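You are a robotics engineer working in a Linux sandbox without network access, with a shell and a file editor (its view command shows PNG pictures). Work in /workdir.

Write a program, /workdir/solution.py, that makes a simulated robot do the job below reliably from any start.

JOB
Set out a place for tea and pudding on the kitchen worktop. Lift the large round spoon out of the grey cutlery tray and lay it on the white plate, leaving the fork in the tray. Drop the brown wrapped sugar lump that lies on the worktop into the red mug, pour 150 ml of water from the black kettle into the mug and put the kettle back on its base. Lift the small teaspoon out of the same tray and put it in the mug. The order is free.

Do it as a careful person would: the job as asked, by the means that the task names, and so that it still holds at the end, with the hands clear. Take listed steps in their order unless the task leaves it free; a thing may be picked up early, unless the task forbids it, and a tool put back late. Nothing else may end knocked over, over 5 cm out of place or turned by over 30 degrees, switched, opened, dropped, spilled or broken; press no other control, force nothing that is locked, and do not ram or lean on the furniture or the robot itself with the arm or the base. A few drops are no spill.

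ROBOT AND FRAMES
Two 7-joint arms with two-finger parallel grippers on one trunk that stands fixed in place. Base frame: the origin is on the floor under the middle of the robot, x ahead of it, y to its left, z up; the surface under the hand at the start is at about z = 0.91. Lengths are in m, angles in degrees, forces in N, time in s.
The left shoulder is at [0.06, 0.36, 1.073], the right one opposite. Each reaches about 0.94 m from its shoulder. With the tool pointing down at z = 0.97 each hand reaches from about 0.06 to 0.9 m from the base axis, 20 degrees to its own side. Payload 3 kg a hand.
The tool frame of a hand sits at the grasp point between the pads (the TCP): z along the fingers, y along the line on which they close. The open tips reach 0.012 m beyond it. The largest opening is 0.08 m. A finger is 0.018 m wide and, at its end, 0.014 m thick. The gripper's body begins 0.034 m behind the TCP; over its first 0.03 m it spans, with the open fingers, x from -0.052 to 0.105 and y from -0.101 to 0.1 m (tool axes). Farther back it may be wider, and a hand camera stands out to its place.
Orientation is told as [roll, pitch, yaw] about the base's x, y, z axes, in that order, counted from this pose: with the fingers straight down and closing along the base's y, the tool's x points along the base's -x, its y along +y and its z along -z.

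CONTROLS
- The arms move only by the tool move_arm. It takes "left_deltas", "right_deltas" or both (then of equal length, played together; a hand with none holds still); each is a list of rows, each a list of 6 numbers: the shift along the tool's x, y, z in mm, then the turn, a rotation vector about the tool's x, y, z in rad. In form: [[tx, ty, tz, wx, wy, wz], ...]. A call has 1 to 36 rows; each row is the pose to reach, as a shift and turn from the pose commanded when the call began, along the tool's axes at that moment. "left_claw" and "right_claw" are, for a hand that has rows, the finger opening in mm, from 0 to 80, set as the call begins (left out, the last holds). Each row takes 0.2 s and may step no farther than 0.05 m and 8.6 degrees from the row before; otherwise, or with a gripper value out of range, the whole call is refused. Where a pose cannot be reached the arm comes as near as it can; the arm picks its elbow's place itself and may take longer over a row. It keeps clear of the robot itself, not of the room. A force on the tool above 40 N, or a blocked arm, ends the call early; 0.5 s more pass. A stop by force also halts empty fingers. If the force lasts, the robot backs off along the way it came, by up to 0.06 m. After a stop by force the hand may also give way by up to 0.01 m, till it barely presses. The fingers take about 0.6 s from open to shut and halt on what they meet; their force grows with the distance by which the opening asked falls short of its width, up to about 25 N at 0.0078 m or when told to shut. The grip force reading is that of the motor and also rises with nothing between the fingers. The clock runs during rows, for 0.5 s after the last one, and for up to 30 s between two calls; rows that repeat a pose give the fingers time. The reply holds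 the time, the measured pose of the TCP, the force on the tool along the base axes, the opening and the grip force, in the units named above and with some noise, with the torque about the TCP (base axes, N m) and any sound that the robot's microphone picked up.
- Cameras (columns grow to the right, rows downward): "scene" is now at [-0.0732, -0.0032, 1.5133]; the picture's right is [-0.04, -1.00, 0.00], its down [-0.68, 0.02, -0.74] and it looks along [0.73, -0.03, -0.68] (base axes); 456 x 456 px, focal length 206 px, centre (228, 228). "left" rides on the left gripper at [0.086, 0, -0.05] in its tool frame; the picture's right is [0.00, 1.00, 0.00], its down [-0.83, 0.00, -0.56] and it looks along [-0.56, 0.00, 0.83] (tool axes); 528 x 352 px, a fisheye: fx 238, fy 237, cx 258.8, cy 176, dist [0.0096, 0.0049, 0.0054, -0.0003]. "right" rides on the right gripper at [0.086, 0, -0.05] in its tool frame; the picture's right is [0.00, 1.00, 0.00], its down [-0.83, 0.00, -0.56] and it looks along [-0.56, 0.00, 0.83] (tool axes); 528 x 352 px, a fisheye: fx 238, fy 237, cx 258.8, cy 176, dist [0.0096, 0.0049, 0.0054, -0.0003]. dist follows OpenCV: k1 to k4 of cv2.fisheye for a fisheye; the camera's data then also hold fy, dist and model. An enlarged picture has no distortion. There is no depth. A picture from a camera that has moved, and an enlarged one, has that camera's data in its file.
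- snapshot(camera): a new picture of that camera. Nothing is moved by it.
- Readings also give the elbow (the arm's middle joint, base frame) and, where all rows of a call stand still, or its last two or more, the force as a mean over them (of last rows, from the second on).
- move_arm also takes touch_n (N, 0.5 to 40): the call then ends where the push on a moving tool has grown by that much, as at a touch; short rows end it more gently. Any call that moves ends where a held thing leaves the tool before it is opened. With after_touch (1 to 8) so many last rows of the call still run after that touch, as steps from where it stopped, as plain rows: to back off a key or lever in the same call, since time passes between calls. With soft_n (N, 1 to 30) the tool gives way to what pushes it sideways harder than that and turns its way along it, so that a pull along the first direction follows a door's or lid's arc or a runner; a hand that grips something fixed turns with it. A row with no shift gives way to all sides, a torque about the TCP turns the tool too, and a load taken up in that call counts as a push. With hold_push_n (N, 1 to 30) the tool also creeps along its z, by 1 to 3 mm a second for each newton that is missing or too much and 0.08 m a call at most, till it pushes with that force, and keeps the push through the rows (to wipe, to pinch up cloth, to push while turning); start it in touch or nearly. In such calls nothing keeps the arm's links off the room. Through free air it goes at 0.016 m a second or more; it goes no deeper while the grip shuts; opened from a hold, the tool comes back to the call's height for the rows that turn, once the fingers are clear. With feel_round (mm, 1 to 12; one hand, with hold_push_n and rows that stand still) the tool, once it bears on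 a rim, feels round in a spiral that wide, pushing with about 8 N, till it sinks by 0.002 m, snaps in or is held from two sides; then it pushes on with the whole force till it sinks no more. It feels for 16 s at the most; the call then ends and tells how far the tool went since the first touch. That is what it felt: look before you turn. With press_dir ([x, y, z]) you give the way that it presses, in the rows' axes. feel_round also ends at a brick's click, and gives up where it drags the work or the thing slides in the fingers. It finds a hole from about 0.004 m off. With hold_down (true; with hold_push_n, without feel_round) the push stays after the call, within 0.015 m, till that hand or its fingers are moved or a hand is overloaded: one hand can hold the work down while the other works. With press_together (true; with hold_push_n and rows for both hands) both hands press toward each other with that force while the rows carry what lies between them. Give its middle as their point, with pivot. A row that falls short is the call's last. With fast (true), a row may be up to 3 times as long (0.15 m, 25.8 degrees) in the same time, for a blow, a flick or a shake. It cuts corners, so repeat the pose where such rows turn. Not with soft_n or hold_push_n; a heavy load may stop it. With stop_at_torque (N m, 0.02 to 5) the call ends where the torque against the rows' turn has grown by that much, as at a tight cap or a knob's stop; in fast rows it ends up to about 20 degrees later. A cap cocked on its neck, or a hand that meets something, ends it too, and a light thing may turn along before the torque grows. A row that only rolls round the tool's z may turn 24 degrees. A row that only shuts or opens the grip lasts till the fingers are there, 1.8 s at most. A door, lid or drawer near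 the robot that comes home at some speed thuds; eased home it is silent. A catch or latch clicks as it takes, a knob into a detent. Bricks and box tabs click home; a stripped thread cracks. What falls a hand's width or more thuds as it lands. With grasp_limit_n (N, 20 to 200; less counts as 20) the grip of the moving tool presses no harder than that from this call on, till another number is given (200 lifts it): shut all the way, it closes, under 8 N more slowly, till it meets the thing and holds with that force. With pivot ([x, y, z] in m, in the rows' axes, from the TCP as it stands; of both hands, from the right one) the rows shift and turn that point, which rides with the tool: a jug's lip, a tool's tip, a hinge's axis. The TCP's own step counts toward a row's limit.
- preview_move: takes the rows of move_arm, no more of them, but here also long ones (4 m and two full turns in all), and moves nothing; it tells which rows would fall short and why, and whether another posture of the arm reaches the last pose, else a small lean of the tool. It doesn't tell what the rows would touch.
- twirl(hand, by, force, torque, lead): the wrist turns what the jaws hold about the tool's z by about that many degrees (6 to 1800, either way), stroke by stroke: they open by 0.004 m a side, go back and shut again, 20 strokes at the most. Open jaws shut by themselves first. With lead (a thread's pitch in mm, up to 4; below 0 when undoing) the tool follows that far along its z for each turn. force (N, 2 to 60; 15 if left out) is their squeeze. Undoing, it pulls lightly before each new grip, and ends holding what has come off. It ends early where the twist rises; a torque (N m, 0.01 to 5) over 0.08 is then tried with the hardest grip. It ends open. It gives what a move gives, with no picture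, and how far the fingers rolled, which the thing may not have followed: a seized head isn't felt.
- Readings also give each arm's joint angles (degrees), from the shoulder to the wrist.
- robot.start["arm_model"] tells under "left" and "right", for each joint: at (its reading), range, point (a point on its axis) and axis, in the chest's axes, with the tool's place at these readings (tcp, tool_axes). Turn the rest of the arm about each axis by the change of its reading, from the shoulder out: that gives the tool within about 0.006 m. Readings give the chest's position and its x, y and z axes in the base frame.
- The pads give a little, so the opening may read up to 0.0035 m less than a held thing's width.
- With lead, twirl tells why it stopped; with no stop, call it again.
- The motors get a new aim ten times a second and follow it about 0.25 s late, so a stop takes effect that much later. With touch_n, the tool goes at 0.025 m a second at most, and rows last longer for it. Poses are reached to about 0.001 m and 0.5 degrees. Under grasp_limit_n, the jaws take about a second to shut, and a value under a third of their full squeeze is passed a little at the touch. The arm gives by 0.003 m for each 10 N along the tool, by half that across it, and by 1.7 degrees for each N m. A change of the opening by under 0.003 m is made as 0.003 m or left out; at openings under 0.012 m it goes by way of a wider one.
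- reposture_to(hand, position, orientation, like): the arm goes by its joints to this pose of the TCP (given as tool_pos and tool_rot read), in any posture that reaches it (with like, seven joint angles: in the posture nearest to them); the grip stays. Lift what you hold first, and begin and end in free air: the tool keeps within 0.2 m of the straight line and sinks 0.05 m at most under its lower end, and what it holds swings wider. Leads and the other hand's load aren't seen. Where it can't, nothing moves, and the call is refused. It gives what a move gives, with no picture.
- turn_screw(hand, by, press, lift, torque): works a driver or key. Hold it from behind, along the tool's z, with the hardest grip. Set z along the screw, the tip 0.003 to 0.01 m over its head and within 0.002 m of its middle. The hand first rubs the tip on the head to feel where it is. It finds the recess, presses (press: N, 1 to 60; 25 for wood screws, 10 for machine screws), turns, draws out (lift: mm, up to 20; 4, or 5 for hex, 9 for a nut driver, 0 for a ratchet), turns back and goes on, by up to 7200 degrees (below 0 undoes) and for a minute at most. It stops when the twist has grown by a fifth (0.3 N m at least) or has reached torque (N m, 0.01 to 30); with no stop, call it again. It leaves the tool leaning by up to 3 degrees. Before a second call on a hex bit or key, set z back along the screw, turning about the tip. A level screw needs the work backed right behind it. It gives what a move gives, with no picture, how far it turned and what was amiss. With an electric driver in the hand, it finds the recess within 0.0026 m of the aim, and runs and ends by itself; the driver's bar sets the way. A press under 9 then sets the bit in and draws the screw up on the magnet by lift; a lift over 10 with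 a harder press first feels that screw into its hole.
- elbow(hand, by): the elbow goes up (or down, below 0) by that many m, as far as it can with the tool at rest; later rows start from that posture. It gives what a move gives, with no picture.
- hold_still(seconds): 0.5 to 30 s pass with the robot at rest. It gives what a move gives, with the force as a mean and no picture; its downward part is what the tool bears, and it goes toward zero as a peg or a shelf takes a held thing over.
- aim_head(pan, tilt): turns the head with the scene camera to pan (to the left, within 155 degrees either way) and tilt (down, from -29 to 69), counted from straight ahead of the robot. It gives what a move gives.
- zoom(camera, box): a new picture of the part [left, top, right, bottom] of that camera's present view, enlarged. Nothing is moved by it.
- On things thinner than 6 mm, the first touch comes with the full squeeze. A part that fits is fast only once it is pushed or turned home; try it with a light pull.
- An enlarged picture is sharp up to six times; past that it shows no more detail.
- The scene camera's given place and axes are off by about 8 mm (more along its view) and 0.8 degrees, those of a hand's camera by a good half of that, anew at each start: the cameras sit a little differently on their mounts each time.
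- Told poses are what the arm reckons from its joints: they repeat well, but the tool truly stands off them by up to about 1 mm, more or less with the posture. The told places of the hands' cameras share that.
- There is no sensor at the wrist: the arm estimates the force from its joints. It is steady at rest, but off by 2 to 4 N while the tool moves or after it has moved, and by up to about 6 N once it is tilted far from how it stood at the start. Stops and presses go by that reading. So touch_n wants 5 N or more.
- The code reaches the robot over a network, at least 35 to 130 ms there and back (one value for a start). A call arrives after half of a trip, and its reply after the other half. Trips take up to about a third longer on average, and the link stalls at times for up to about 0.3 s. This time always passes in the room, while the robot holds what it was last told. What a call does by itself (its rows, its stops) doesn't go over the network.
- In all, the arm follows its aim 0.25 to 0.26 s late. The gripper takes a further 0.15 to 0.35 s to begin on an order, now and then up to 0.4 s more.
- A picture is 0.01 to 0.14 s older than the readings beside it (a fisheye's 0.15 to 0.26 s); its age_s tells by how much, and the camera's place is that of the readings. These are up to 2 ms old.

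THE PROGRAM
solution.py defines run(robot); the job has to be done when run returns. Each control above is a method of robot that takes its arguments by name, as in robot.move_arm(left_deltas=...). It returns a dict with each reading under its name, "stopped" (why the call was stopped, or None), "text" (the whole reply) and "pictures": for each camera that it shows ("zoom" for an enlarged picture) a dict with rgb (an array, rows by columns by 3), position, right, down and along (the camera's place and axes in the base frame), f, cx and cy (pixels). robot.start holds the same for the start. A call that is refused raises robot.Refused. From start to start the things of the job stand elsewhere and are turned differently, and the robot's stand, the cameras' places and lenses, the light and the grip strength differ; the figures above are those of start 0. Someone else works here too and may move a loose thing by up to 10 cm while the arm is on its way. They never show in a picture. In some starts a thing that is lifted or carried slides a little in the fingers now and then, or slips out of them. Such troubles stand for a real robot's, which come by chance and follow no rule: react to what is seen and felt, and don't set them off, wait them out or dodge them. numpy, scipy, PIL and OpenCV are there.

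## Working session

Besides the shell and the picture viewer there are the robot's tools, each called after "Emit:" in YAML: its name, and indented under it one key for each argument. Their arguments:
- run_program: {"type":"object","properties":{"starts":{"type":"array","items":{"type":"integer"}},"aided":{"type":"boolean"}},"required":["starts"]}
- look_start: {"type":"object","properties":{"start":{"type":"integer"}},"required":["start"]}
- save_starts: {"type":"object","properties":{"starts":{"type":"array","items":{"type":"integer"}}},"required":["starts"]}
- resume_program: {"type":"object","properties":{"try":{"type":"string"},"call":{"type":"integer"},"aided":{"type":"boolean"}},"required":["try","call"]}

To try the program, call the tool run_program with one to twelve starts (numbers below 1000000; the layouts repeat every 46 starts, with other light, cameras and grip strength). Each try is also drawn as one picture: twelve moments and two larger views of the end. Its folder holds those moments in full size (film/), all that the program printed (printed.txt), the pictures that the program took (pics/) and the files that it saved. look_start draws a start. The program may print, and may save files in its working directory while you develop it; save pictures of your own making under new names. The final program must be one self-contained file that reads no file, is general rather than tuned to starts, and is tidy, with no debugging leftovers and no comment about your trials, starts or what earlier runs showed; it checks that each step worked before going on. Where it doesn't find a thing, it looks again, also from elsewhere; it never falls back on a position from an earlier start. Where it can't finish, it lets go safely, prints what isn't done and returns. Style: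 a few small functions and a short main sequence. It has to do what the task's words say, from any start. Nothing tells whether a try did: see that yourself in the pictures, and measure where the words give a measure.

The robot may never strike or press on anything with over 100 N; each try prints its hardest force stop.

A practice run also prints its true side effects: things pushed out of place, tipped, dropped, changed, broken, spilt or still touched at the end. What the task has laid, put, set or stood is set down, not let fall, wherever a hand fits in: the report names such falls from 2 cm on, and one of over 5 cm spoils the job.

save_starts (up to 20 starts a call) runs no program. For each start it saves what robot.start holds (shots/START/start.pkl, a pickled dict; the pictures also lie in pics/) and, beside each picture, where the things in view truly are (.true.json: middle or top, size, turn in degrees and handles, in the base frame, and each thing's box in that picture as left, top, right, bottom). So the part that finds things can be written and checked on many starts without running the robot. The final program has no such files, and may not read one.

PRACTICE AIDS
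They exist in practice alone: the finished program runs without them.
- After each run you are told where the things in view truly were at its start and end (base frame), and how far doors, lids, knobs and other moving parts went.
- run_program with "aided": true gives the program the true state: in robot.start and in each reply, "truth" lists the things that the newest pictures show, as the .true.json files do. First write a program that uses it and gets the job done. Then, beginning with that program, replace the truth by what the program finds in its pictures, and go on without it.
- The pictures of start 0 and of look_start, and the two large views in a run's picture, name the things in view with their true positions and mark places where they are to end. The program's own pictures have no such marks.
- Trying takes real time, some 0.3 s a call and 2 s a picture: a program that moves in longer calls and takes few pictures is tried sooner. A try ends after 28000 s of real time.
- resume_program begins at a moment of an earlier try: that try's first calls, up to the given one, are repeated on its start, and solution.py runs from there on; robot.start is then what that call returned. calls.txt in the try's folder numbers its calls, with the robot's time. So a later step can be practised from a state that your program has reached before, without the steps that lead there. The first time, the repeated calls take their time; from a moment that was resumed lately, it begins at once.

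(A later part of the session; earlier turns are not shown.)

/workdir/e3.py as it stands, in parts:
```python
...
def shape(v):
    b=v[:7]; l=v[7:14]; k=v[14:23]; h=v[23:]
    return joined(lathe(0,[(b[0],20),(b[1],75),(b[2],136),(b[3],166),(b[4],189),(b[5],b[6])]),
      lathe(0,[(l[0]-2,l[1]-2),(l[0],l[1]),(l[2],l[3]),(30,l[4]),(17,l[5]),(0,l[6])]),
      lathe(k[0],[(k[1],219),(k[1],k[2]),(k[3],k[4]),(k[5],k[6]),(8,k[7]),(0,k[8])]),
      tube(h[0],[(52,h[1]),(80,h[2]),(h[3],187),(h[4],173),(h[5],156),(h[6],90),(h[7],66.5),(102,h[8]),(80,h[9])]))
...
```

View /workdir/mine/m347.png

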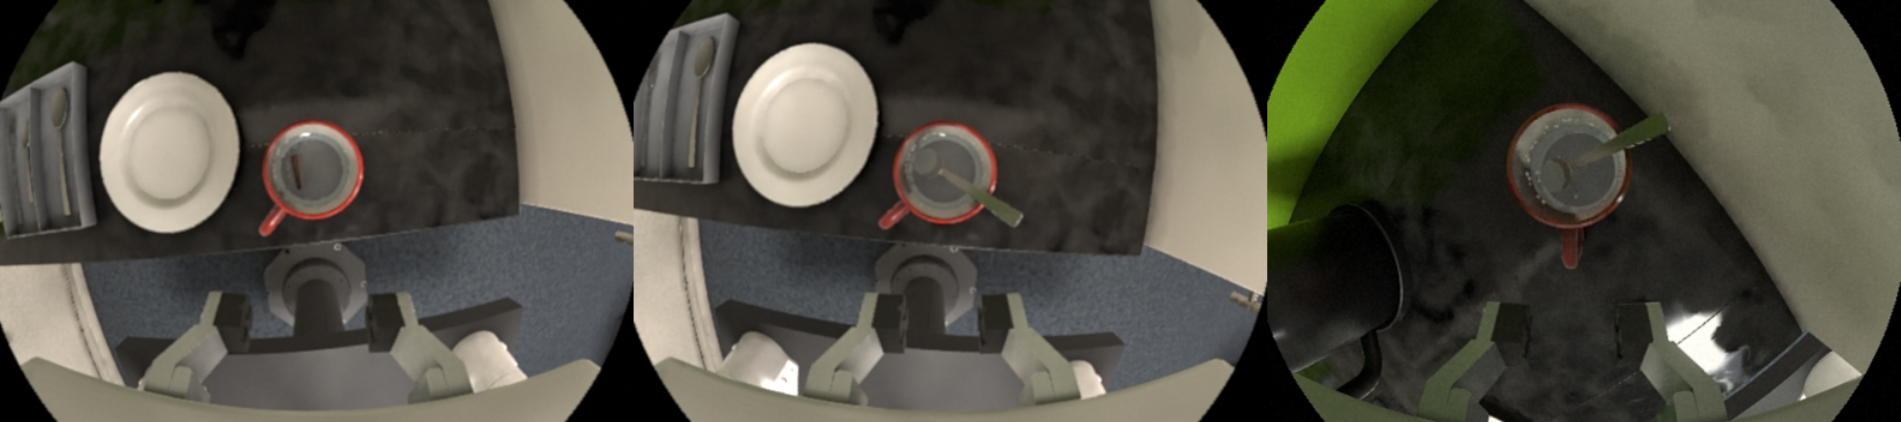

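```bash
cd /workdir && python3 - <<'EOF'
import cv2, numpy as np
a=cv2.imread('/workdir/runs/064_start352/pics/148_right.png'); b=cv2.imread('/workdir/runs/064_start352/pics/150_scene.png')
b=cv2.resize(b,None,fx=1.8,fy=1.8); s=b.shape[0]/a.shape[0]*0.75
a=cv2.resize(a,None,fx=s,fy=s); a=cv2.copyMakeBorder(a,0,b.shape[0]-a.shape[0],0,0,cv2.BORDER_CONSTANT)
cv2.imwrite('/workdir/mine/m352.png', np.hstack([a,b]))
EOF
grep -n "def \|^class " solution.py | sed -n 1,75p; sed -n '/^class Arm/,/^class Kitchen/p' solution.py | head -260
```

```text
47:class Failed(Exception):
51:def search(score, low, high, count=200, rounds=20, first=1000):
66:def frame(rotation, position):
73:def shift(x=0, y=0, z=0):
77:def turn(axis, degrees):
82:def tool(heading, lean=0, spin=0):
87:def place(pose, points):
91:def spot(pose):
95:def heading_of(pose):
99:def wrap(degrees):
103:def rotvec(a, b):
109:def blend(a, b, share):
115:def between(a, b, steps):
121:def beyond(a, b):
126:def distance(poses, points, but=()):
140:def least_gap(a, b, reach):
147:def fingers(opening):
156:class Arm:
159:    def __init__(self, robot, hand, poses, readings):
184:    def read(self, name):
188:    def q(self):
192:    def pose(self):
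198:    def links(self, q):
206:    def forward(self, q):
209:    def balls(self, q):
213:    def solve(self, pose, q, rounds):
227:    def clearance(self, q, load, but=()):
237:    def rate(self, path, q, but, leeway):
250:    def plan(self, path, bounds=(), onward=False, but=(), effort=1):
256:        def score(values):
268:    def note(self, reply):
275:    def reposture(self, pose, q):
279:    def stretch(self, rows):
286:    def move(self, *poses, step=0.03, swing=6, rest=0, **options):
306:    def go(self, *poses, **options):
311:    def touch(self, pose):
318:    def grip(self, opening):
326:    def route(self, goal, shortest):
332:        def free(a, b, room):
337:        def nearest(tree, postures):
362:    def travel(self, goal):
378:    def park(self):
383:    def clear_out(self):
395:def joined(*shapes):
399:def moved(pose, shape):
403:def edge(a, b, normal, count=8):
408:def ring(radius, z, side=1):
413:def oblong(x, y, z):
418:def curve(knots, spacing=2.5):
426:def lathe(x, profile):
431:def tube(radius, knots):
437:def cutlery(end, neck, head):
443:def bowl(middle, length, width):
482:class Picture:
485:    def __init__(self, data, correction=np.eye(4)):
497:    def project(self, points):
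504:    def sample(self, image, points):
508:    def detail(self, blur):
512:    def hide(self, feature, points):
515:    def outline(self, model, pose):
527:    def skin(self, model, pose):
534:    def contrast(self, feature, outline, poses, depth):
543:def varied(values):
548:def best(findings):
552:def adjust(score, pose, reach, about=np.eye(4), first=600, rounds=22, tries=1):
561:def fit(pictures, name, pose, reach, depth=None, **options):
566:    def score(poses):
573:def scan(picture, name, pose, reach, step):
597:def correction(data, name, pose, reach):
611:def apart(a, b):
615:def viewing(point, heading, lean, spin, away):
620:def locate(picture, name, point, reach):
630:def locate_kettle(pictures, points):
639:class Kitchen:
642:    def __init__(self, robot):
class Arm:
    """One arm: its kinematics, a model of its bulk, and moves that are checked against the free space."""

    def __init__(self, robot, hand, poses, readings):
        self.robot, self.hand, self.poses, self.readings = robot, hand, poses, readings
        self.other, self.rest, self.parked = None, self.q, True
        self.load = fingers(80)                  # points of the fingers and of what they hold, in the tool frame
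        self.trail = None                        # the poses passed since the fingers shut
        model, chest = robot.start['arm_model'][hand], np.array(robot.start['chest position'])
        self.at = np.array(model['at'])
        self.low, self.high = np.array(model['range']).T
        self.low[[0, 1, 3]] = -80, -58, 26       # beyond these, the elbow comes too near the trunk or is overstretched
        self.points = p = np.array(model['point']) + chest
        self.axes = np.array(model['axis']) / np.linalg.norm(model['axis'], axis=1)[:, None]
        self.skew = np.cross(np.eye(3), self.axes[:, None])
        self.tcp = frame(Rotation.from_matrix(np.transpose(model['tool_axes'])).as_matrix(), model['tcp'] + chest)
        side = 1 if hand == 'right' else -1
        ahead, across, down = self.axes[4] * side, self.axes[5] * side, self.tcp[:3, 2]
        offset = p[6] - p[5] - down * ((p[6] - p[5]) @ down)
        balls = [(0, p[1] - (0, 0, z), 0.085) for z in (0, 0.12, 0.24)]
        balls += [(2, p[1] + (p[2] - p[1]) * t, 0.06) for t in (0.35, 0.6, 0.8)]
        balls += [(3, p[3] + self.axes[3] * t, 0.058) for t in (-0.055, 0, 0.055)]
        balls += [(4, p[4] - ahead * t + across * u, r) for t, u, r in (
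            (0.33, 0, 0.057), (0.27, 0, 0.057), (0.21, 0, 0.057), (0.15, 0.055, 0.05), (0.08, 0.08, 0.046), (0, 0.08, 0.061))]
        balls += [(5, p[4] + offset * t - down * u, 0.054) for t, u in ((0, 0), (0.5, 0.01), (1, 0.03), (1, -0.025))]
        balls += [(6, place(self.tcp, [ball[:3]])[0], ball[3]) for ball in GRIPPER + [(0, -0.06 * side, -0.125, 0.032)]]
        self.link, self.centres, self.radii = (np.array(column) for column in zip(*balls))

    def read(self, name):
        return np.array(self.readings[f'{self.hand}_{name}'])

    @property
    def q(self):
        return self.read('joint angles')

    @property
    def pose(self):
        rotation = Rotation.from_euler('xyz', self.read('tool_rot'), degrees=True).as_matrix()
        return frame(rotation, self.read('tool_pos')) @ tool(0)

    # kinematics, for any array of postures

    def links(self, q):
        angle = np.radians(q - self.at)[..., None, None]
        rotation = np.eye(3) + np.sin(angle) * self.skew + (1 - np.cos(angle)) * (self.skew @ self.skew)
        links = frame(rotation, self.points - (rotation @ self.points[..., None])[..., 0])
        for i in range(1, 7):
            links[..., i, :, :] = links[..., i - 1, :, :] @ links[..., i, :, :]
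        return links

    def forward(self, q):
        return self.links(q)[..., 6, :, :] @ self.tcp

    def balls(self, q):
        links = self.links(q)
        return np.concatenate([place(links[..., i, :, :], self.centres[self.link == i]) for i in range(7)], -2)

    def solve(self, pose, q, rounds):
        """Damped least-motion steps toward the pose, as the arm itself takes them. Gives the posture and its miss."""
        for _ in range(rounds):
            links = self.links(q)
            now = links[..., 6, :, :] @ self.tcp
            axes = (links[..., :3, :3] @ self.axes[..., None])[..., 0]
            points = (links[..., :3, :3] @ self.points[..., None])[..., 0] + spot(links)
            miss = np.concatenate([spot(pose) - spot(now), 0.3 * rotvec(now, pose)], -1)
            jacobian = np.concatenate([np.cross(axes, spot(now)[..., None, :] - points), 0.3 * axes], -1)
            square = np.swapaxes(jacobian, -1, -2) @ jacobian + 4e-4 * np.eye(6)
            step = np.degrees(jacobian @ np.linalg.solve(square, miss[..., None]))[..., 0]
            q = np.clip(q + step / np.maximum(1, np.abs(step).max(-1, keepdims=True) / 20), self.low, self.high)
        return q, np.linalg.norm(miss, axis=-1)

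    def clearance(self, q, load, but=()):
        """The least gaps of the links to the obstacles, of the whole arm to these and to the robot, and of the load."""
        balls = self.balls(q)
        moving, far, near = np.sum(self.link < 2), np.sum(self.link < 6), np.sum(self.link < 4)
        gaps = distance(self.poses, balls[..., moving:, :], but) - self.radii[moving:]
        other = least_gap(balls, self.other.balls(self.other.rest), self.radii[:, None] + self.other.radii)
        own = least_gap(balls[..., far:, :], balls[..., :near, :], self.radii[far:, None] + self.radii[:near])
        return np.stack([gaps[..., :far - moving].min(-1), np.min([gaps.min(-1), other - 0.045, own - 0.02], 0),
                         distance(self.poses, place(self.forward(q), load), but).min(-1)])

    def rate(self, path, q, but, leeway):
        """Plays candidate paths through. The merit grows with clearance and joint slack, and is below 0 where they fail."""
        ease, fault, travel, load = [], 0, 0, self.load
        for i, pose in enumerate(path.poses):
            last, (q, miss), load = q, self.solve(pose, q, 4), path.loads.get(i, load)
            slack = np.minimum(q - self.low, self.high - q - (0, 0, 0, 3, 0, 0, 0)).min(-1) / 1000
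            margins = np.stack([*self.clearance(q, load, but), slack], -1)
            ease.append(np.minimum(margins, (0.02, 0.04, 0.02, 0.02)) * (10, 5, 5, 5))
            fault = np.maximum.reduce(np.broadcast_arrays(fault, 0.004 - margins.min(-1), miss - 0.002))
            travel = travel + np.linalg.norm(q - last, axis=-1)
        merit = 0.7 + (np.min(ease, 0) + np.mean(ease, 0) / 2).sum(-1) - path.cost - travel * 1e-4 - 50 * fault
        return np.where(fault > leeway, -fault, merit)

    def plan(self, path, bounds=(), onward=False, but=(), effort=1):
        """Searches a family of paths, begun in any elbow-up posture or onward from the present one.
        Gives the merit, the path's values and its first posture."""
        postures = [self.q] * 2 if onward else [(-60, -40, -110, 30, -155, -20, -200), (130, 70, 110, 160, 155, 120, 110)]
        low, high = np.hstack([np.reshape(bounds, (-1, 2)).T, postures])

        def score(values):
            candidates = path(*values.T[:-7])
            q = values[:, -7:]
            if not onward:
                q[:] = self.solve(candidates.poses[0], q, 16)[0]
            return self.rate(candidates, q, but, 0.004 * onward) - np.linalg.norm(q - self.q, axis=1) * 2.5e-4

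        found, merit = search(score, low, high, 100, int(7 * effort), int(400 * effort))
        return merit, found[:-7], found[-7:]

    # moves

    def note(self, reply):
        self.readings.update(reply)
        for line in reply['text'].splitlines():
            if 'leant' in line:
                print(line)
        return reply['stopped']

    def reposture(self, pose, q):
        angles = Rotation.from_matrix((pose @ tool(0))[:3, :3]).as_euler('xyz', degrees=True)
        return self.note(self.robot.reposture_to(hand=self.hand, position=spot(pose).tolist(), orientation=angles.tolist(), like=q.tolist()))

    def stretch(self, rows):
        """How many of the rows are safe in one call. The arm picks its postures itself, and strays from the foreseen ones as it goes."""
        postures = np.array(list(accumulate(rows, lambda q, pose: self.solve(pose, q, 3)[0], initial=self.q)))
        gaps = self.clearance(postures, self.load, ['kettle handle'])[0]
        strayed = 2.5e-4 * np.linalg.norm(postures[:-1] - postures[0], axis=1)
        return np.append(gaps[1:] - strayed < min(0.002, gaps[0] - 0.0005), True).argmax()

    def move(self, *poses, step=0.03, swing=6, rest=0, **options):
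        """Straight moves through the poses, in rows no longer than step (m) and swing (degrees). Tells of a stop."""
        rows = [self.pose]
        for pose in poses:
            size = max(np.linalg.norm(spot(pose) - spot(rows[-1])) / step, np.degrees(np.linalg.norm(rotvec(rows[-1], pose))) / swing)
            rows += between(rows[-1], pose, max(1, int(np.ceil(size))))
        rows = rows[1:] + rows[-1:] * rest
        while rows:
            count = self.stretch(rows[:36])
            if not count:
                return f'the {self.hand} arm has no room to go on'
            start, part, rows = self.pose, np.array(rows[:count]), rows[count:]
            local = inv(start) @ part
            options[f'{self.hand}_deltas'] = np.hstack([1000 * spot(local), rotvec(np.eye(4), local)]).tolist()
            stopped = self.note(self.robot.move_arm(**options))
            if self.trail is not None:
                self.trail += [start, *part[:np.linalg.norm(part - self.pose, axis=(1, 2)).argmin()]]
            if stopped:
                return stopped

    def go(self, *poses, **options):
        stopped = self.move(*poses, **options)
        if stopped:
            raise Failed(stopped)

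    def touch(self, pose):
        """Feels its way to a pose, and eases off where it meets something. Tells whether it did."""
        stopped = self.move(pose, step=0.0015, swing=1, touch_n=6)
        if stopped:
            self.go(shift(z=0.0008) @ self.pose)
        return bool(stopped)

    def grip(self, opening):
        """Sets the fingers (mm) and gives the width that they reach (m)."""
        stopped = self.note(self.robot.move_arm(**{f'{self.hand}_deltas': [[0] * 6] * 3, f'{self.hand}_claw': float(opening)}))
        self.load, self.trail = fingers(opening), None if opening else []
        if stopped and not opening:
            raise Failed(stopped)
        return self.read('width')

    def route(self, goal, shortest):
        """Postures that lead to the goal with room to spare: a tree of ways grows from each end until the two meet."""
        ends = np.array([self.q, goal])
        gaps = self.clearance(ends, self.load).min(0) - 0.006
        low, high = np.maximum(ends.min(0) - 70, self.low + 8), np.minimum(ends.max(0) + 70, self.high - 8)

        def free(a, b, room):
            q = np.linspace(a, b, 4 + int(np.abs(b - a).max() / 3), axis=-2)
            wanted = np.minimum(room, (gaps + np.linalg.norm(q[..., None, :] - ends, axis=-1) * 8e-4).min(-1))
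            return (self.clearance(q, self.load).min(0) > wanted).all(-1)

        def nearest(tree, postures):
            tips = np.array([way[-1] for way in tree])
            index = np.linalg.norm(postures[:, None] - tips, axis=2).argmin(1)
            return [tree[i] for i in index], tips[index]

        if shortest and free(*ends, 0.035):
            return [goal]
        trees = [[(end,)] for end in ends]
        for count, room in enumerate(np.linspace(0.035, 0.012, 200)):
            tree, aims = trees[count % 2], RNG.uniform(low, high, (30, 7))
            ways, tips = nearest(tree, aims)
            steps = tips + (aims - tips) * RNG.uniform(8, 45, (30, 1)) / np.linalg.norm(aims - tips, axis=1, keepdims=True)
            steps = np.clip(steps, self.low, self.high)
            grown = np.flatnonzero(free(tips, steps, room))
            tree += [(*ways[i], steps[i]) for i in grown]
            others, tips = nearest(trees[1 - count % 2], steps)
            for i in sorted(grown, key=lambda i: np.linalg.norm(steps[i] - tips[i]))[:3]:
                if free(steps[i], tips[i], room):
                    way, stops = np.array([*ways[i], steps[i], *others[i][::-1]])[::(-1) ** count], []
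                    while len(way) > 1:
                        way = way[max(1, np.flatnonzero(free(way[0], way, room) & shortest).max(initial=0)):]
                        stops.append(way[0])
                    return stops
        raise Failed(f'the {self.hand} arm finds no free way')

    def travel(self, goal):
        """Goes to a posture by the joints, in legs short enough for the arm to keep to the planned line."""
        self.other.park()
        self.parked = False
        for attempt in range(5):
            try:
                for stop in self.route(goal, attempt < 2):
                    for q in np.linspace(self.q, stop, 2 + int(np.abs(stop - self.q).max() // (30 if attempt else 70)))[1:]:
                        stopped = self.reposture(self.forward(q), q)
                        if stopped:
                            raise Failed(stopped)
                return
            except self.robot.Refused:
                continue
        raise Failed(f'the {self.hand} arm refuses its way')

    def park(self):
        if not self.parked:
            self.travel(self.rest)
            self.parked = True

    def clear_out(self):
        """Draws back from the cupboards, and goes to rest beside the trunk, out of the other arm's way and the head's view."""
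        self.go(shift(*self.poses['room'][:3, :2] @ (-0.07, 0.025)) @ self.pose, step=0.02)
        side = 1 if self.hand == 'left' else -1
        _, _, rest = self.plan(lambda x, y, z, heading: Path([shift(x, side * y, z) @ tool(heading)], (x - y + 0.5) / 4),
                               [(0.25, 0.4), (0.25, 0.55), (1.2, 1.3), (-40, 40)])
        self.travel(rest)
        self.rest, self.parked = rest, True


# ---------------------------------------------------------------- shapes: points with outward normals

def joined(*shapes):
    return tuple(np.concatenate(parts) for parts in zip(*shapes))


def moved(pose, shape):
    return place(pose, shape[0]), shape[1] @ pose[:3, :3].T


def edge(a, b, normal, count=8):
    share = (np.arange(count)[:, None] + 0.5) / count
    return np.array(a) + np.subtract(b, a) * share, np.tile(np.array(normal, float), (count, 1))


def ring(radius, z, side=1):
    normals = turn('z', np.arange(0, 360, 8))[:, :3, 0]
    return normals * radius + (0, 0, z), normals * side


def oblong(x, y, z):
    sides = joined(edge((x, -y, z), (x, y, z), (1, 0, 0)), edge((-x, y, z), (x, y, z), (0, 1, 0)))
    return joined(sides, moved(turn('z', 180), sides))
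```

View /workdir/mine/m352.png

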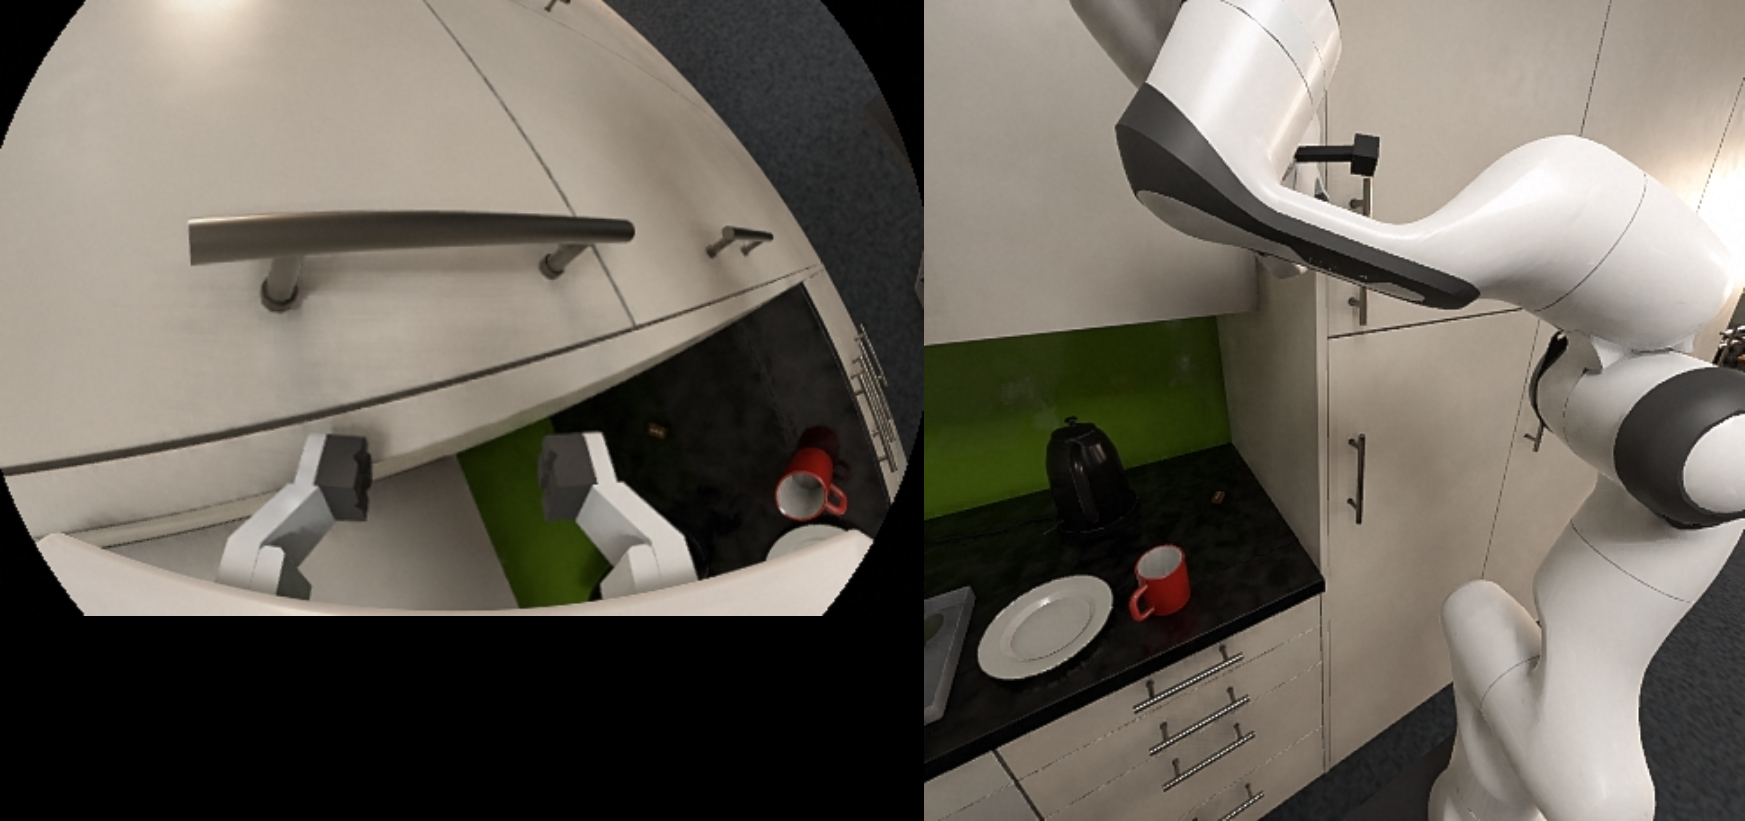

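```bash
cd /workdir && python3 - <<'EOF'
import cv2, numpy as np, glob
tiles=[]
for d in sorted(glob.glob('runs/063_start*')):
    f=sorted(glob.glob(d+'/pics/*_left.png')+glob.glob(d+'/pics/*_right.png'), key=lambda p:p.split('/')[-1])[-1]
    im=cv2.imread(f); im=(255*(im/255.)**0.7).astype(np.uint8)
    cv2.putText(im,d[-3:],(5,20),0,0.7,(0,255,255),2); tiles.append(cv2.resize(im,(480,320)))
cv2.imwrite('mine/ends.png', np.vstack([np.hstack(tiles[i:i+3]) for i in range(0,12,3)]))
fs=sorted(glob.glob('runs/063_start349/pics/*_left.png')+glob.glob('runs/063_start349/pics/*_right.png'), key=lambda p:p.split('/')[-1])[-24:]
tiles=[]
for f in fs:
    im=cv2.imread(f); im=(255*(im/255.)**0.7).astype(np.uint8)
    cv2.putText(im,f.split('/')[-1],(5,25),0,0.9,(0,255,255),2); tiles.append(cv2.resize(im,(390,260)))
cv2.imwrite('mine/m349.png', np.vstack([np.hstack(tiles[i:i+4]) for i in range(0,24,4)]))
EOF
sed -n 1,46p solution.py; grep -n -i "start [0-9]\|trial\|debug\|TODO\|earlier run" solution.py
```

```text
import warnings
from collections import namedtuple
from itertools import accumulate

import cv2
import numpy as np
from numpy.linalg import inv
from scipy import ndimage
from scipy.interpolate import PchipInterpolator
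from scipy.spatial.transform import Rotation

warnings.filterwarnings('ignore', 'Gimbal lock')

RNG = np.random.default_rng(0)
TOP = 0.91                                       # height of the worktop
RIM = 0.092                                      # height of the mug

# Obstacles as boxes (x from, to, y from, to, z from, to, rounding of the upright edges) in the frame of what is named first.
# The room's origin lies under the worktop's back right corner, with x into the wall and y to the left.
BULK = {'room worktop': [(-0.61, 1, -2, 3, 0, TOP, 0)],
        'room walls': [(0, 1, -2, 3, 0, 3, 0), (-3, 1, 1.43, 3, 0, 3, 0)],
        'room cabinet': [(-0.595, 1, -2, 0, 0, 3, 0), (-0.635, 0, -2, -0.035, 0, 3, 0)],
        'room cupboards': [(-0.355, 1, -2, 3, 1.375, 3, 0), (-0.39, 0, 0.47, 0.5, 1.385, 1.62, 0), (-0.39, 0, 0.99, 1.14, 1.385, 1.62, 0)],
        'room tap': [(-0.3, 1, 0.95, 3, 0, 1.25, 0)],
        'head': [(-0.1, -0.1, 0, 0, 0, 1.65, 0.12)],
        'mug': [(0, 0, 0, 0, -1, 0.092, 0.04), (0.04, 0.072, 0, 0, -1, 0.08, 0.007)],
        'plate': [(0, 0, 0, 0, -1, 0.024, 0.095)],
        'handle': [(0.03, 0.055, 0, 0, 0.09, 0.117, 0.006)],          # the teaspoon's, where it stands out of the mug
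        'sugar': [(-0.017, 0.017, -0.011, 0.011, -1, 0.022, 0)],
        'tray': [(-0.113, 0.113, y, y, -1, 0.03, 0.002) for y in (-0.106, 0, 0.106)]
        + [(x, x, -0.106, 0.106, -1, 0.03, 0.002) for x in (-0.113, 0.113)],
        'base': [(0, 0, 0, 0, -1, 0, 0.087)],
        'kettle': [(0, 0, 0, 0, -1, 0.15, 0.075), (0, 0, 0, 0, -1, 0.215, 0.058), (-0.01, -0.01, 0, 0, -1, 0.238, 0.013),
                   (0.054, 0.054, -0.093, -0.093, -1, 0.03, 0.02)],
        'kettle handle': [(0.05, 0.12, 0, 0, -1, 0.205, 0.012)]}

# The gripper as balls (x, y, z, radius) in the tool frame: palm, body, side box, camera, its arm, flange.
GRIPPER = ([(0, y, -0.056, 0.023) for y in np.linspace(-0.08, 0.08, 7)]
           + [(0, y, -0.085, 0.029) for y in np.linspace(-0.075, 0.075, 5)]
           + [(-0.036, 0, -0.055, 0.024), (0.092, 0, -0.063, 0.022), (0.055, 0, -0.078, 0.012), (0, 0, -0.13, 0.048)])


# Poses of the tool, one array of candidates for each stop, and the loads (points in the tool frame) taken on at some stops.
Path = namedtuple('Path', 'poses cost loads', defaults=(0, {}))
```

View /workdir/mine/ends.png

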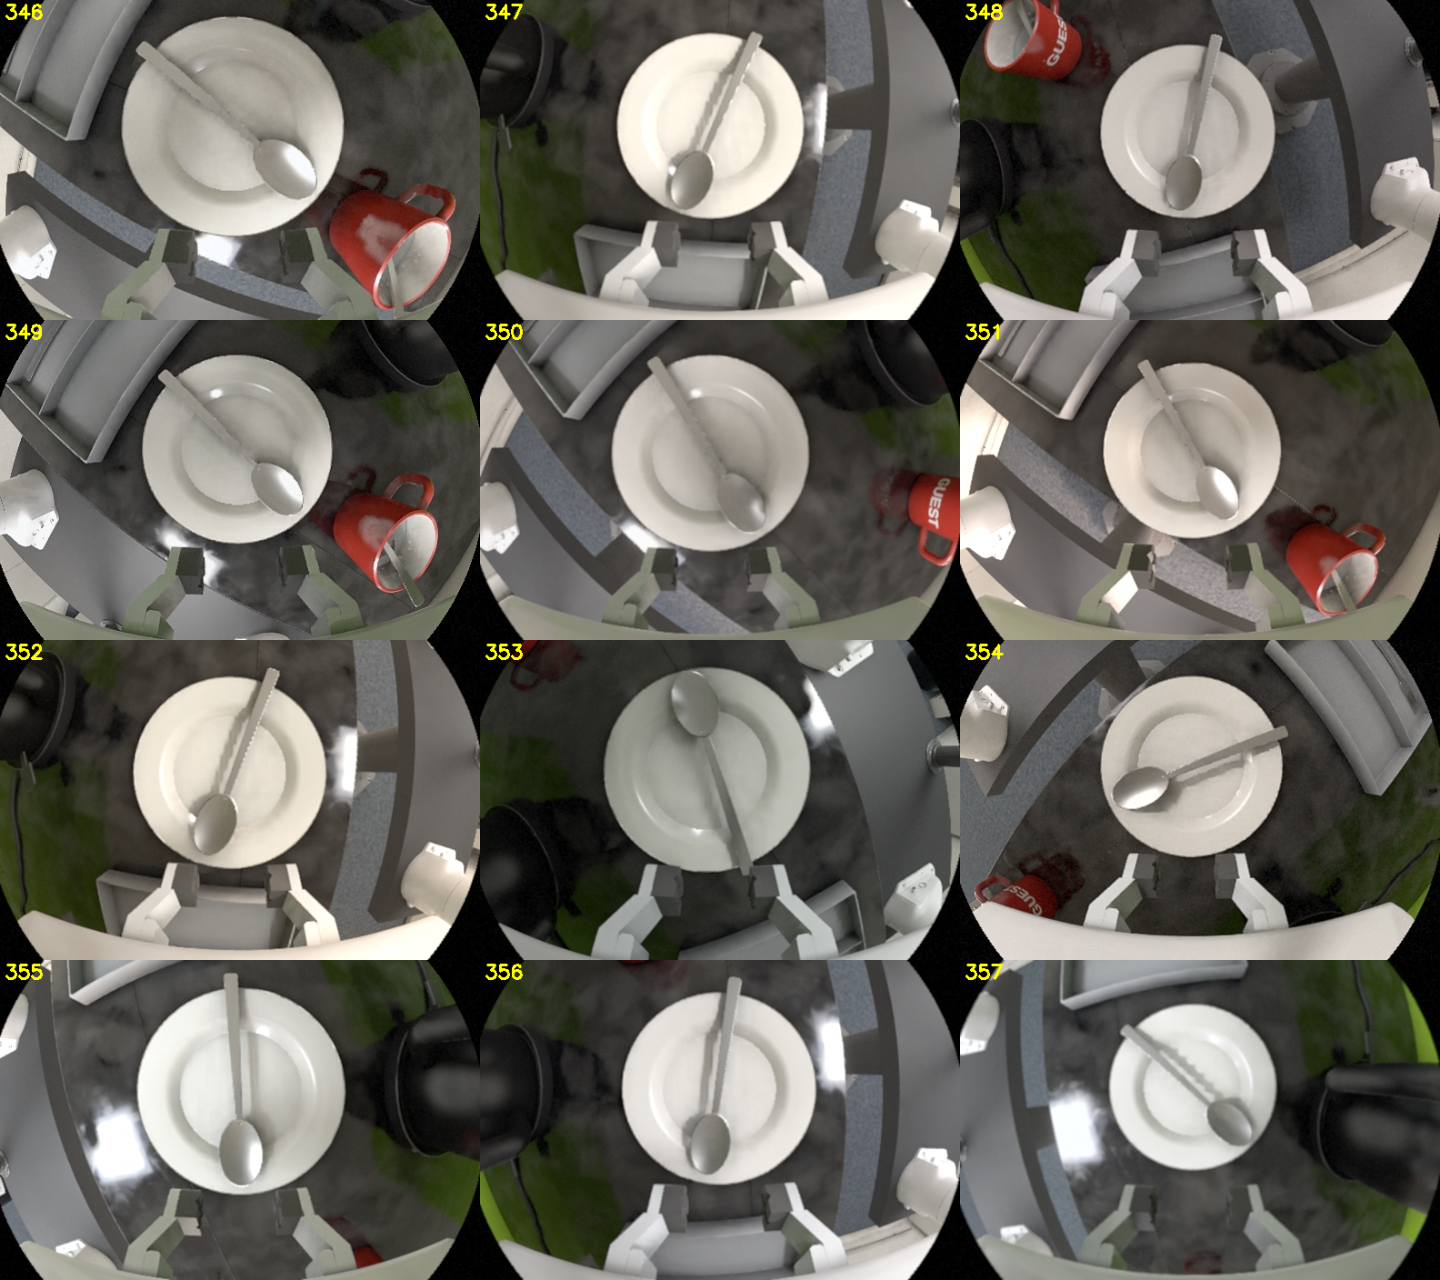

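View /workdir/mine/m349.png

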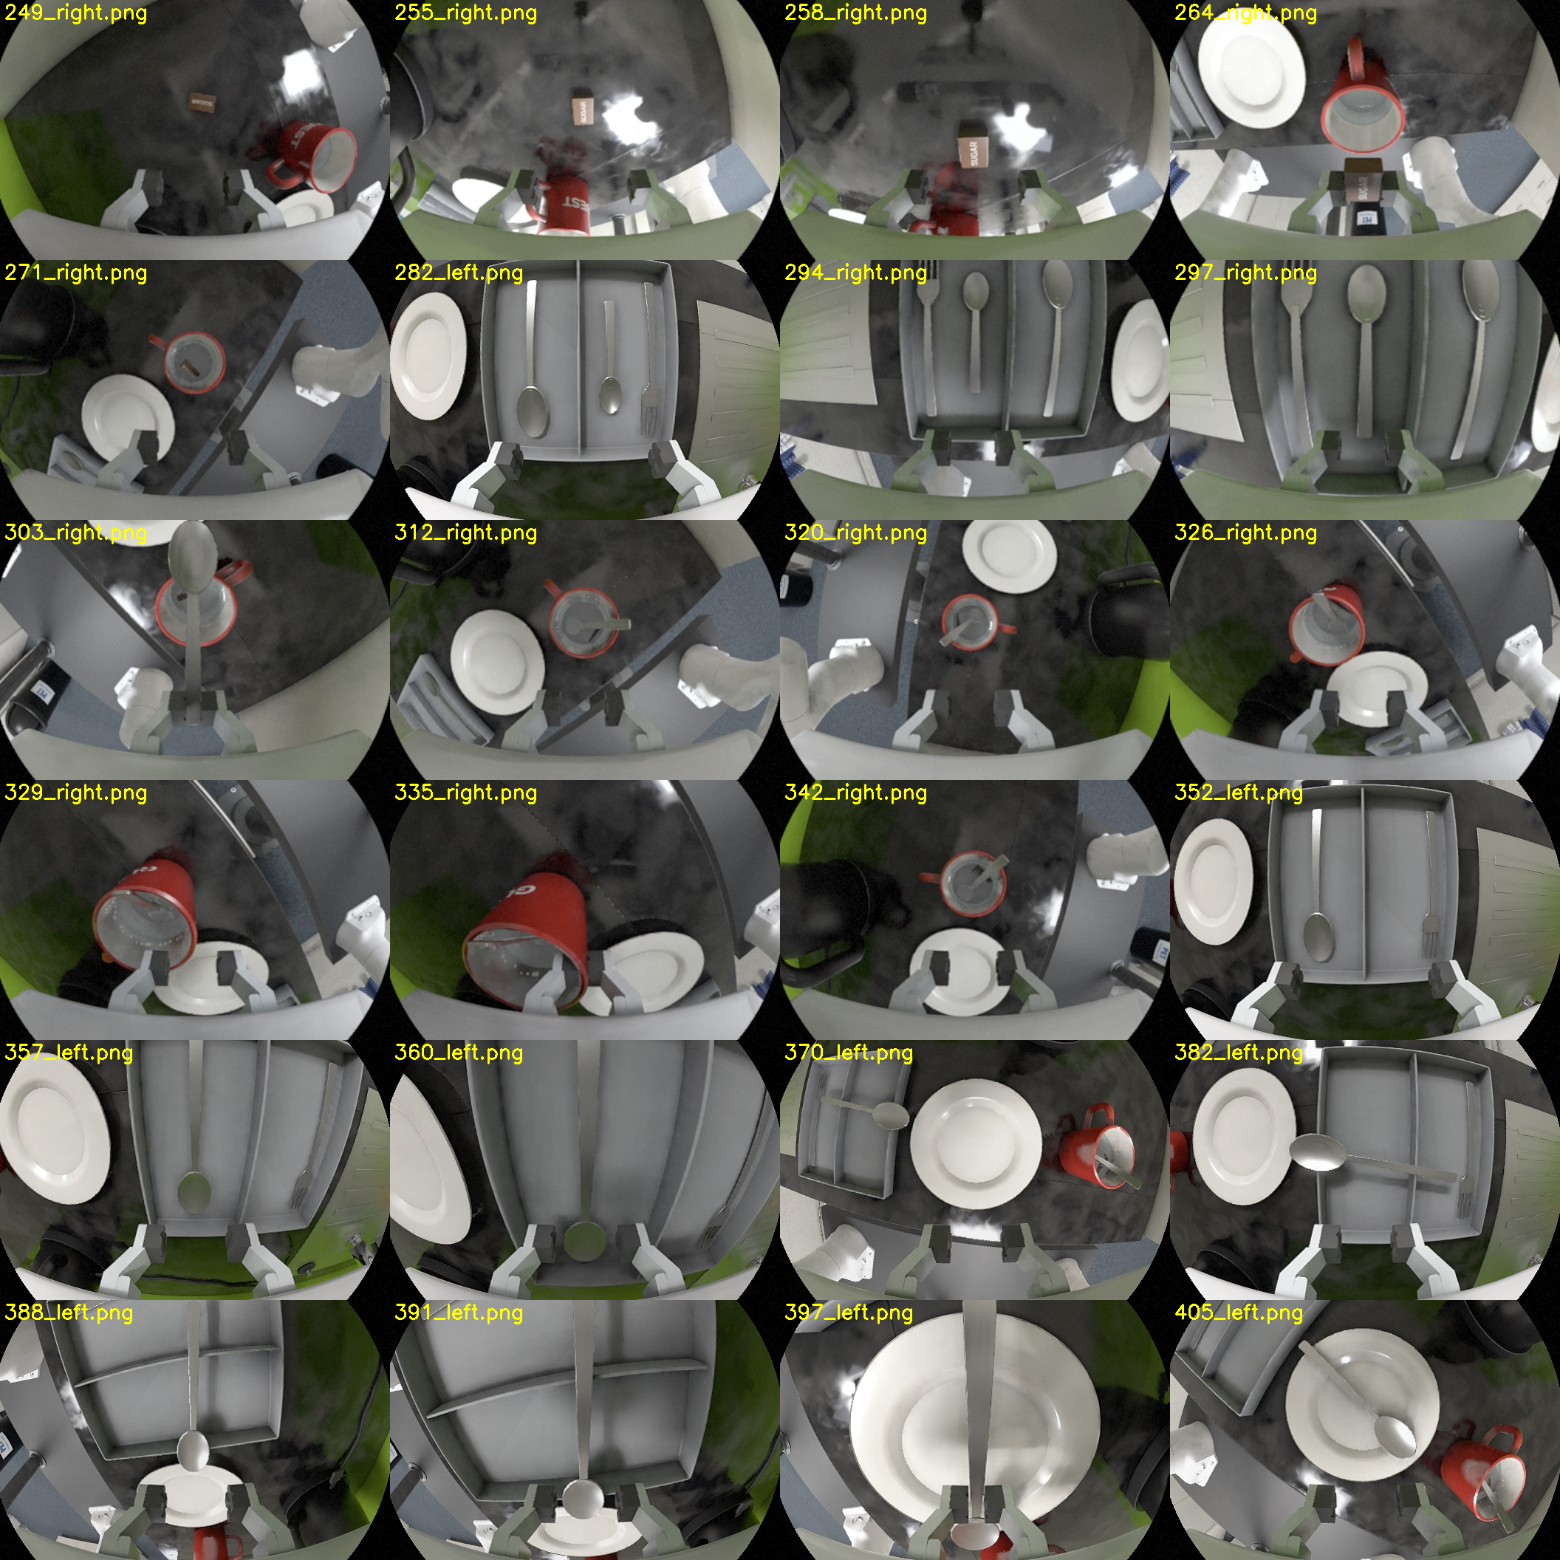

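```bash
cd /workdir && for d in runs/063_start*; do cmp solution.py $d/solution.py || echo DIFFERS $d; done; echo same-as-tested
```

```text
same-as-tested
```

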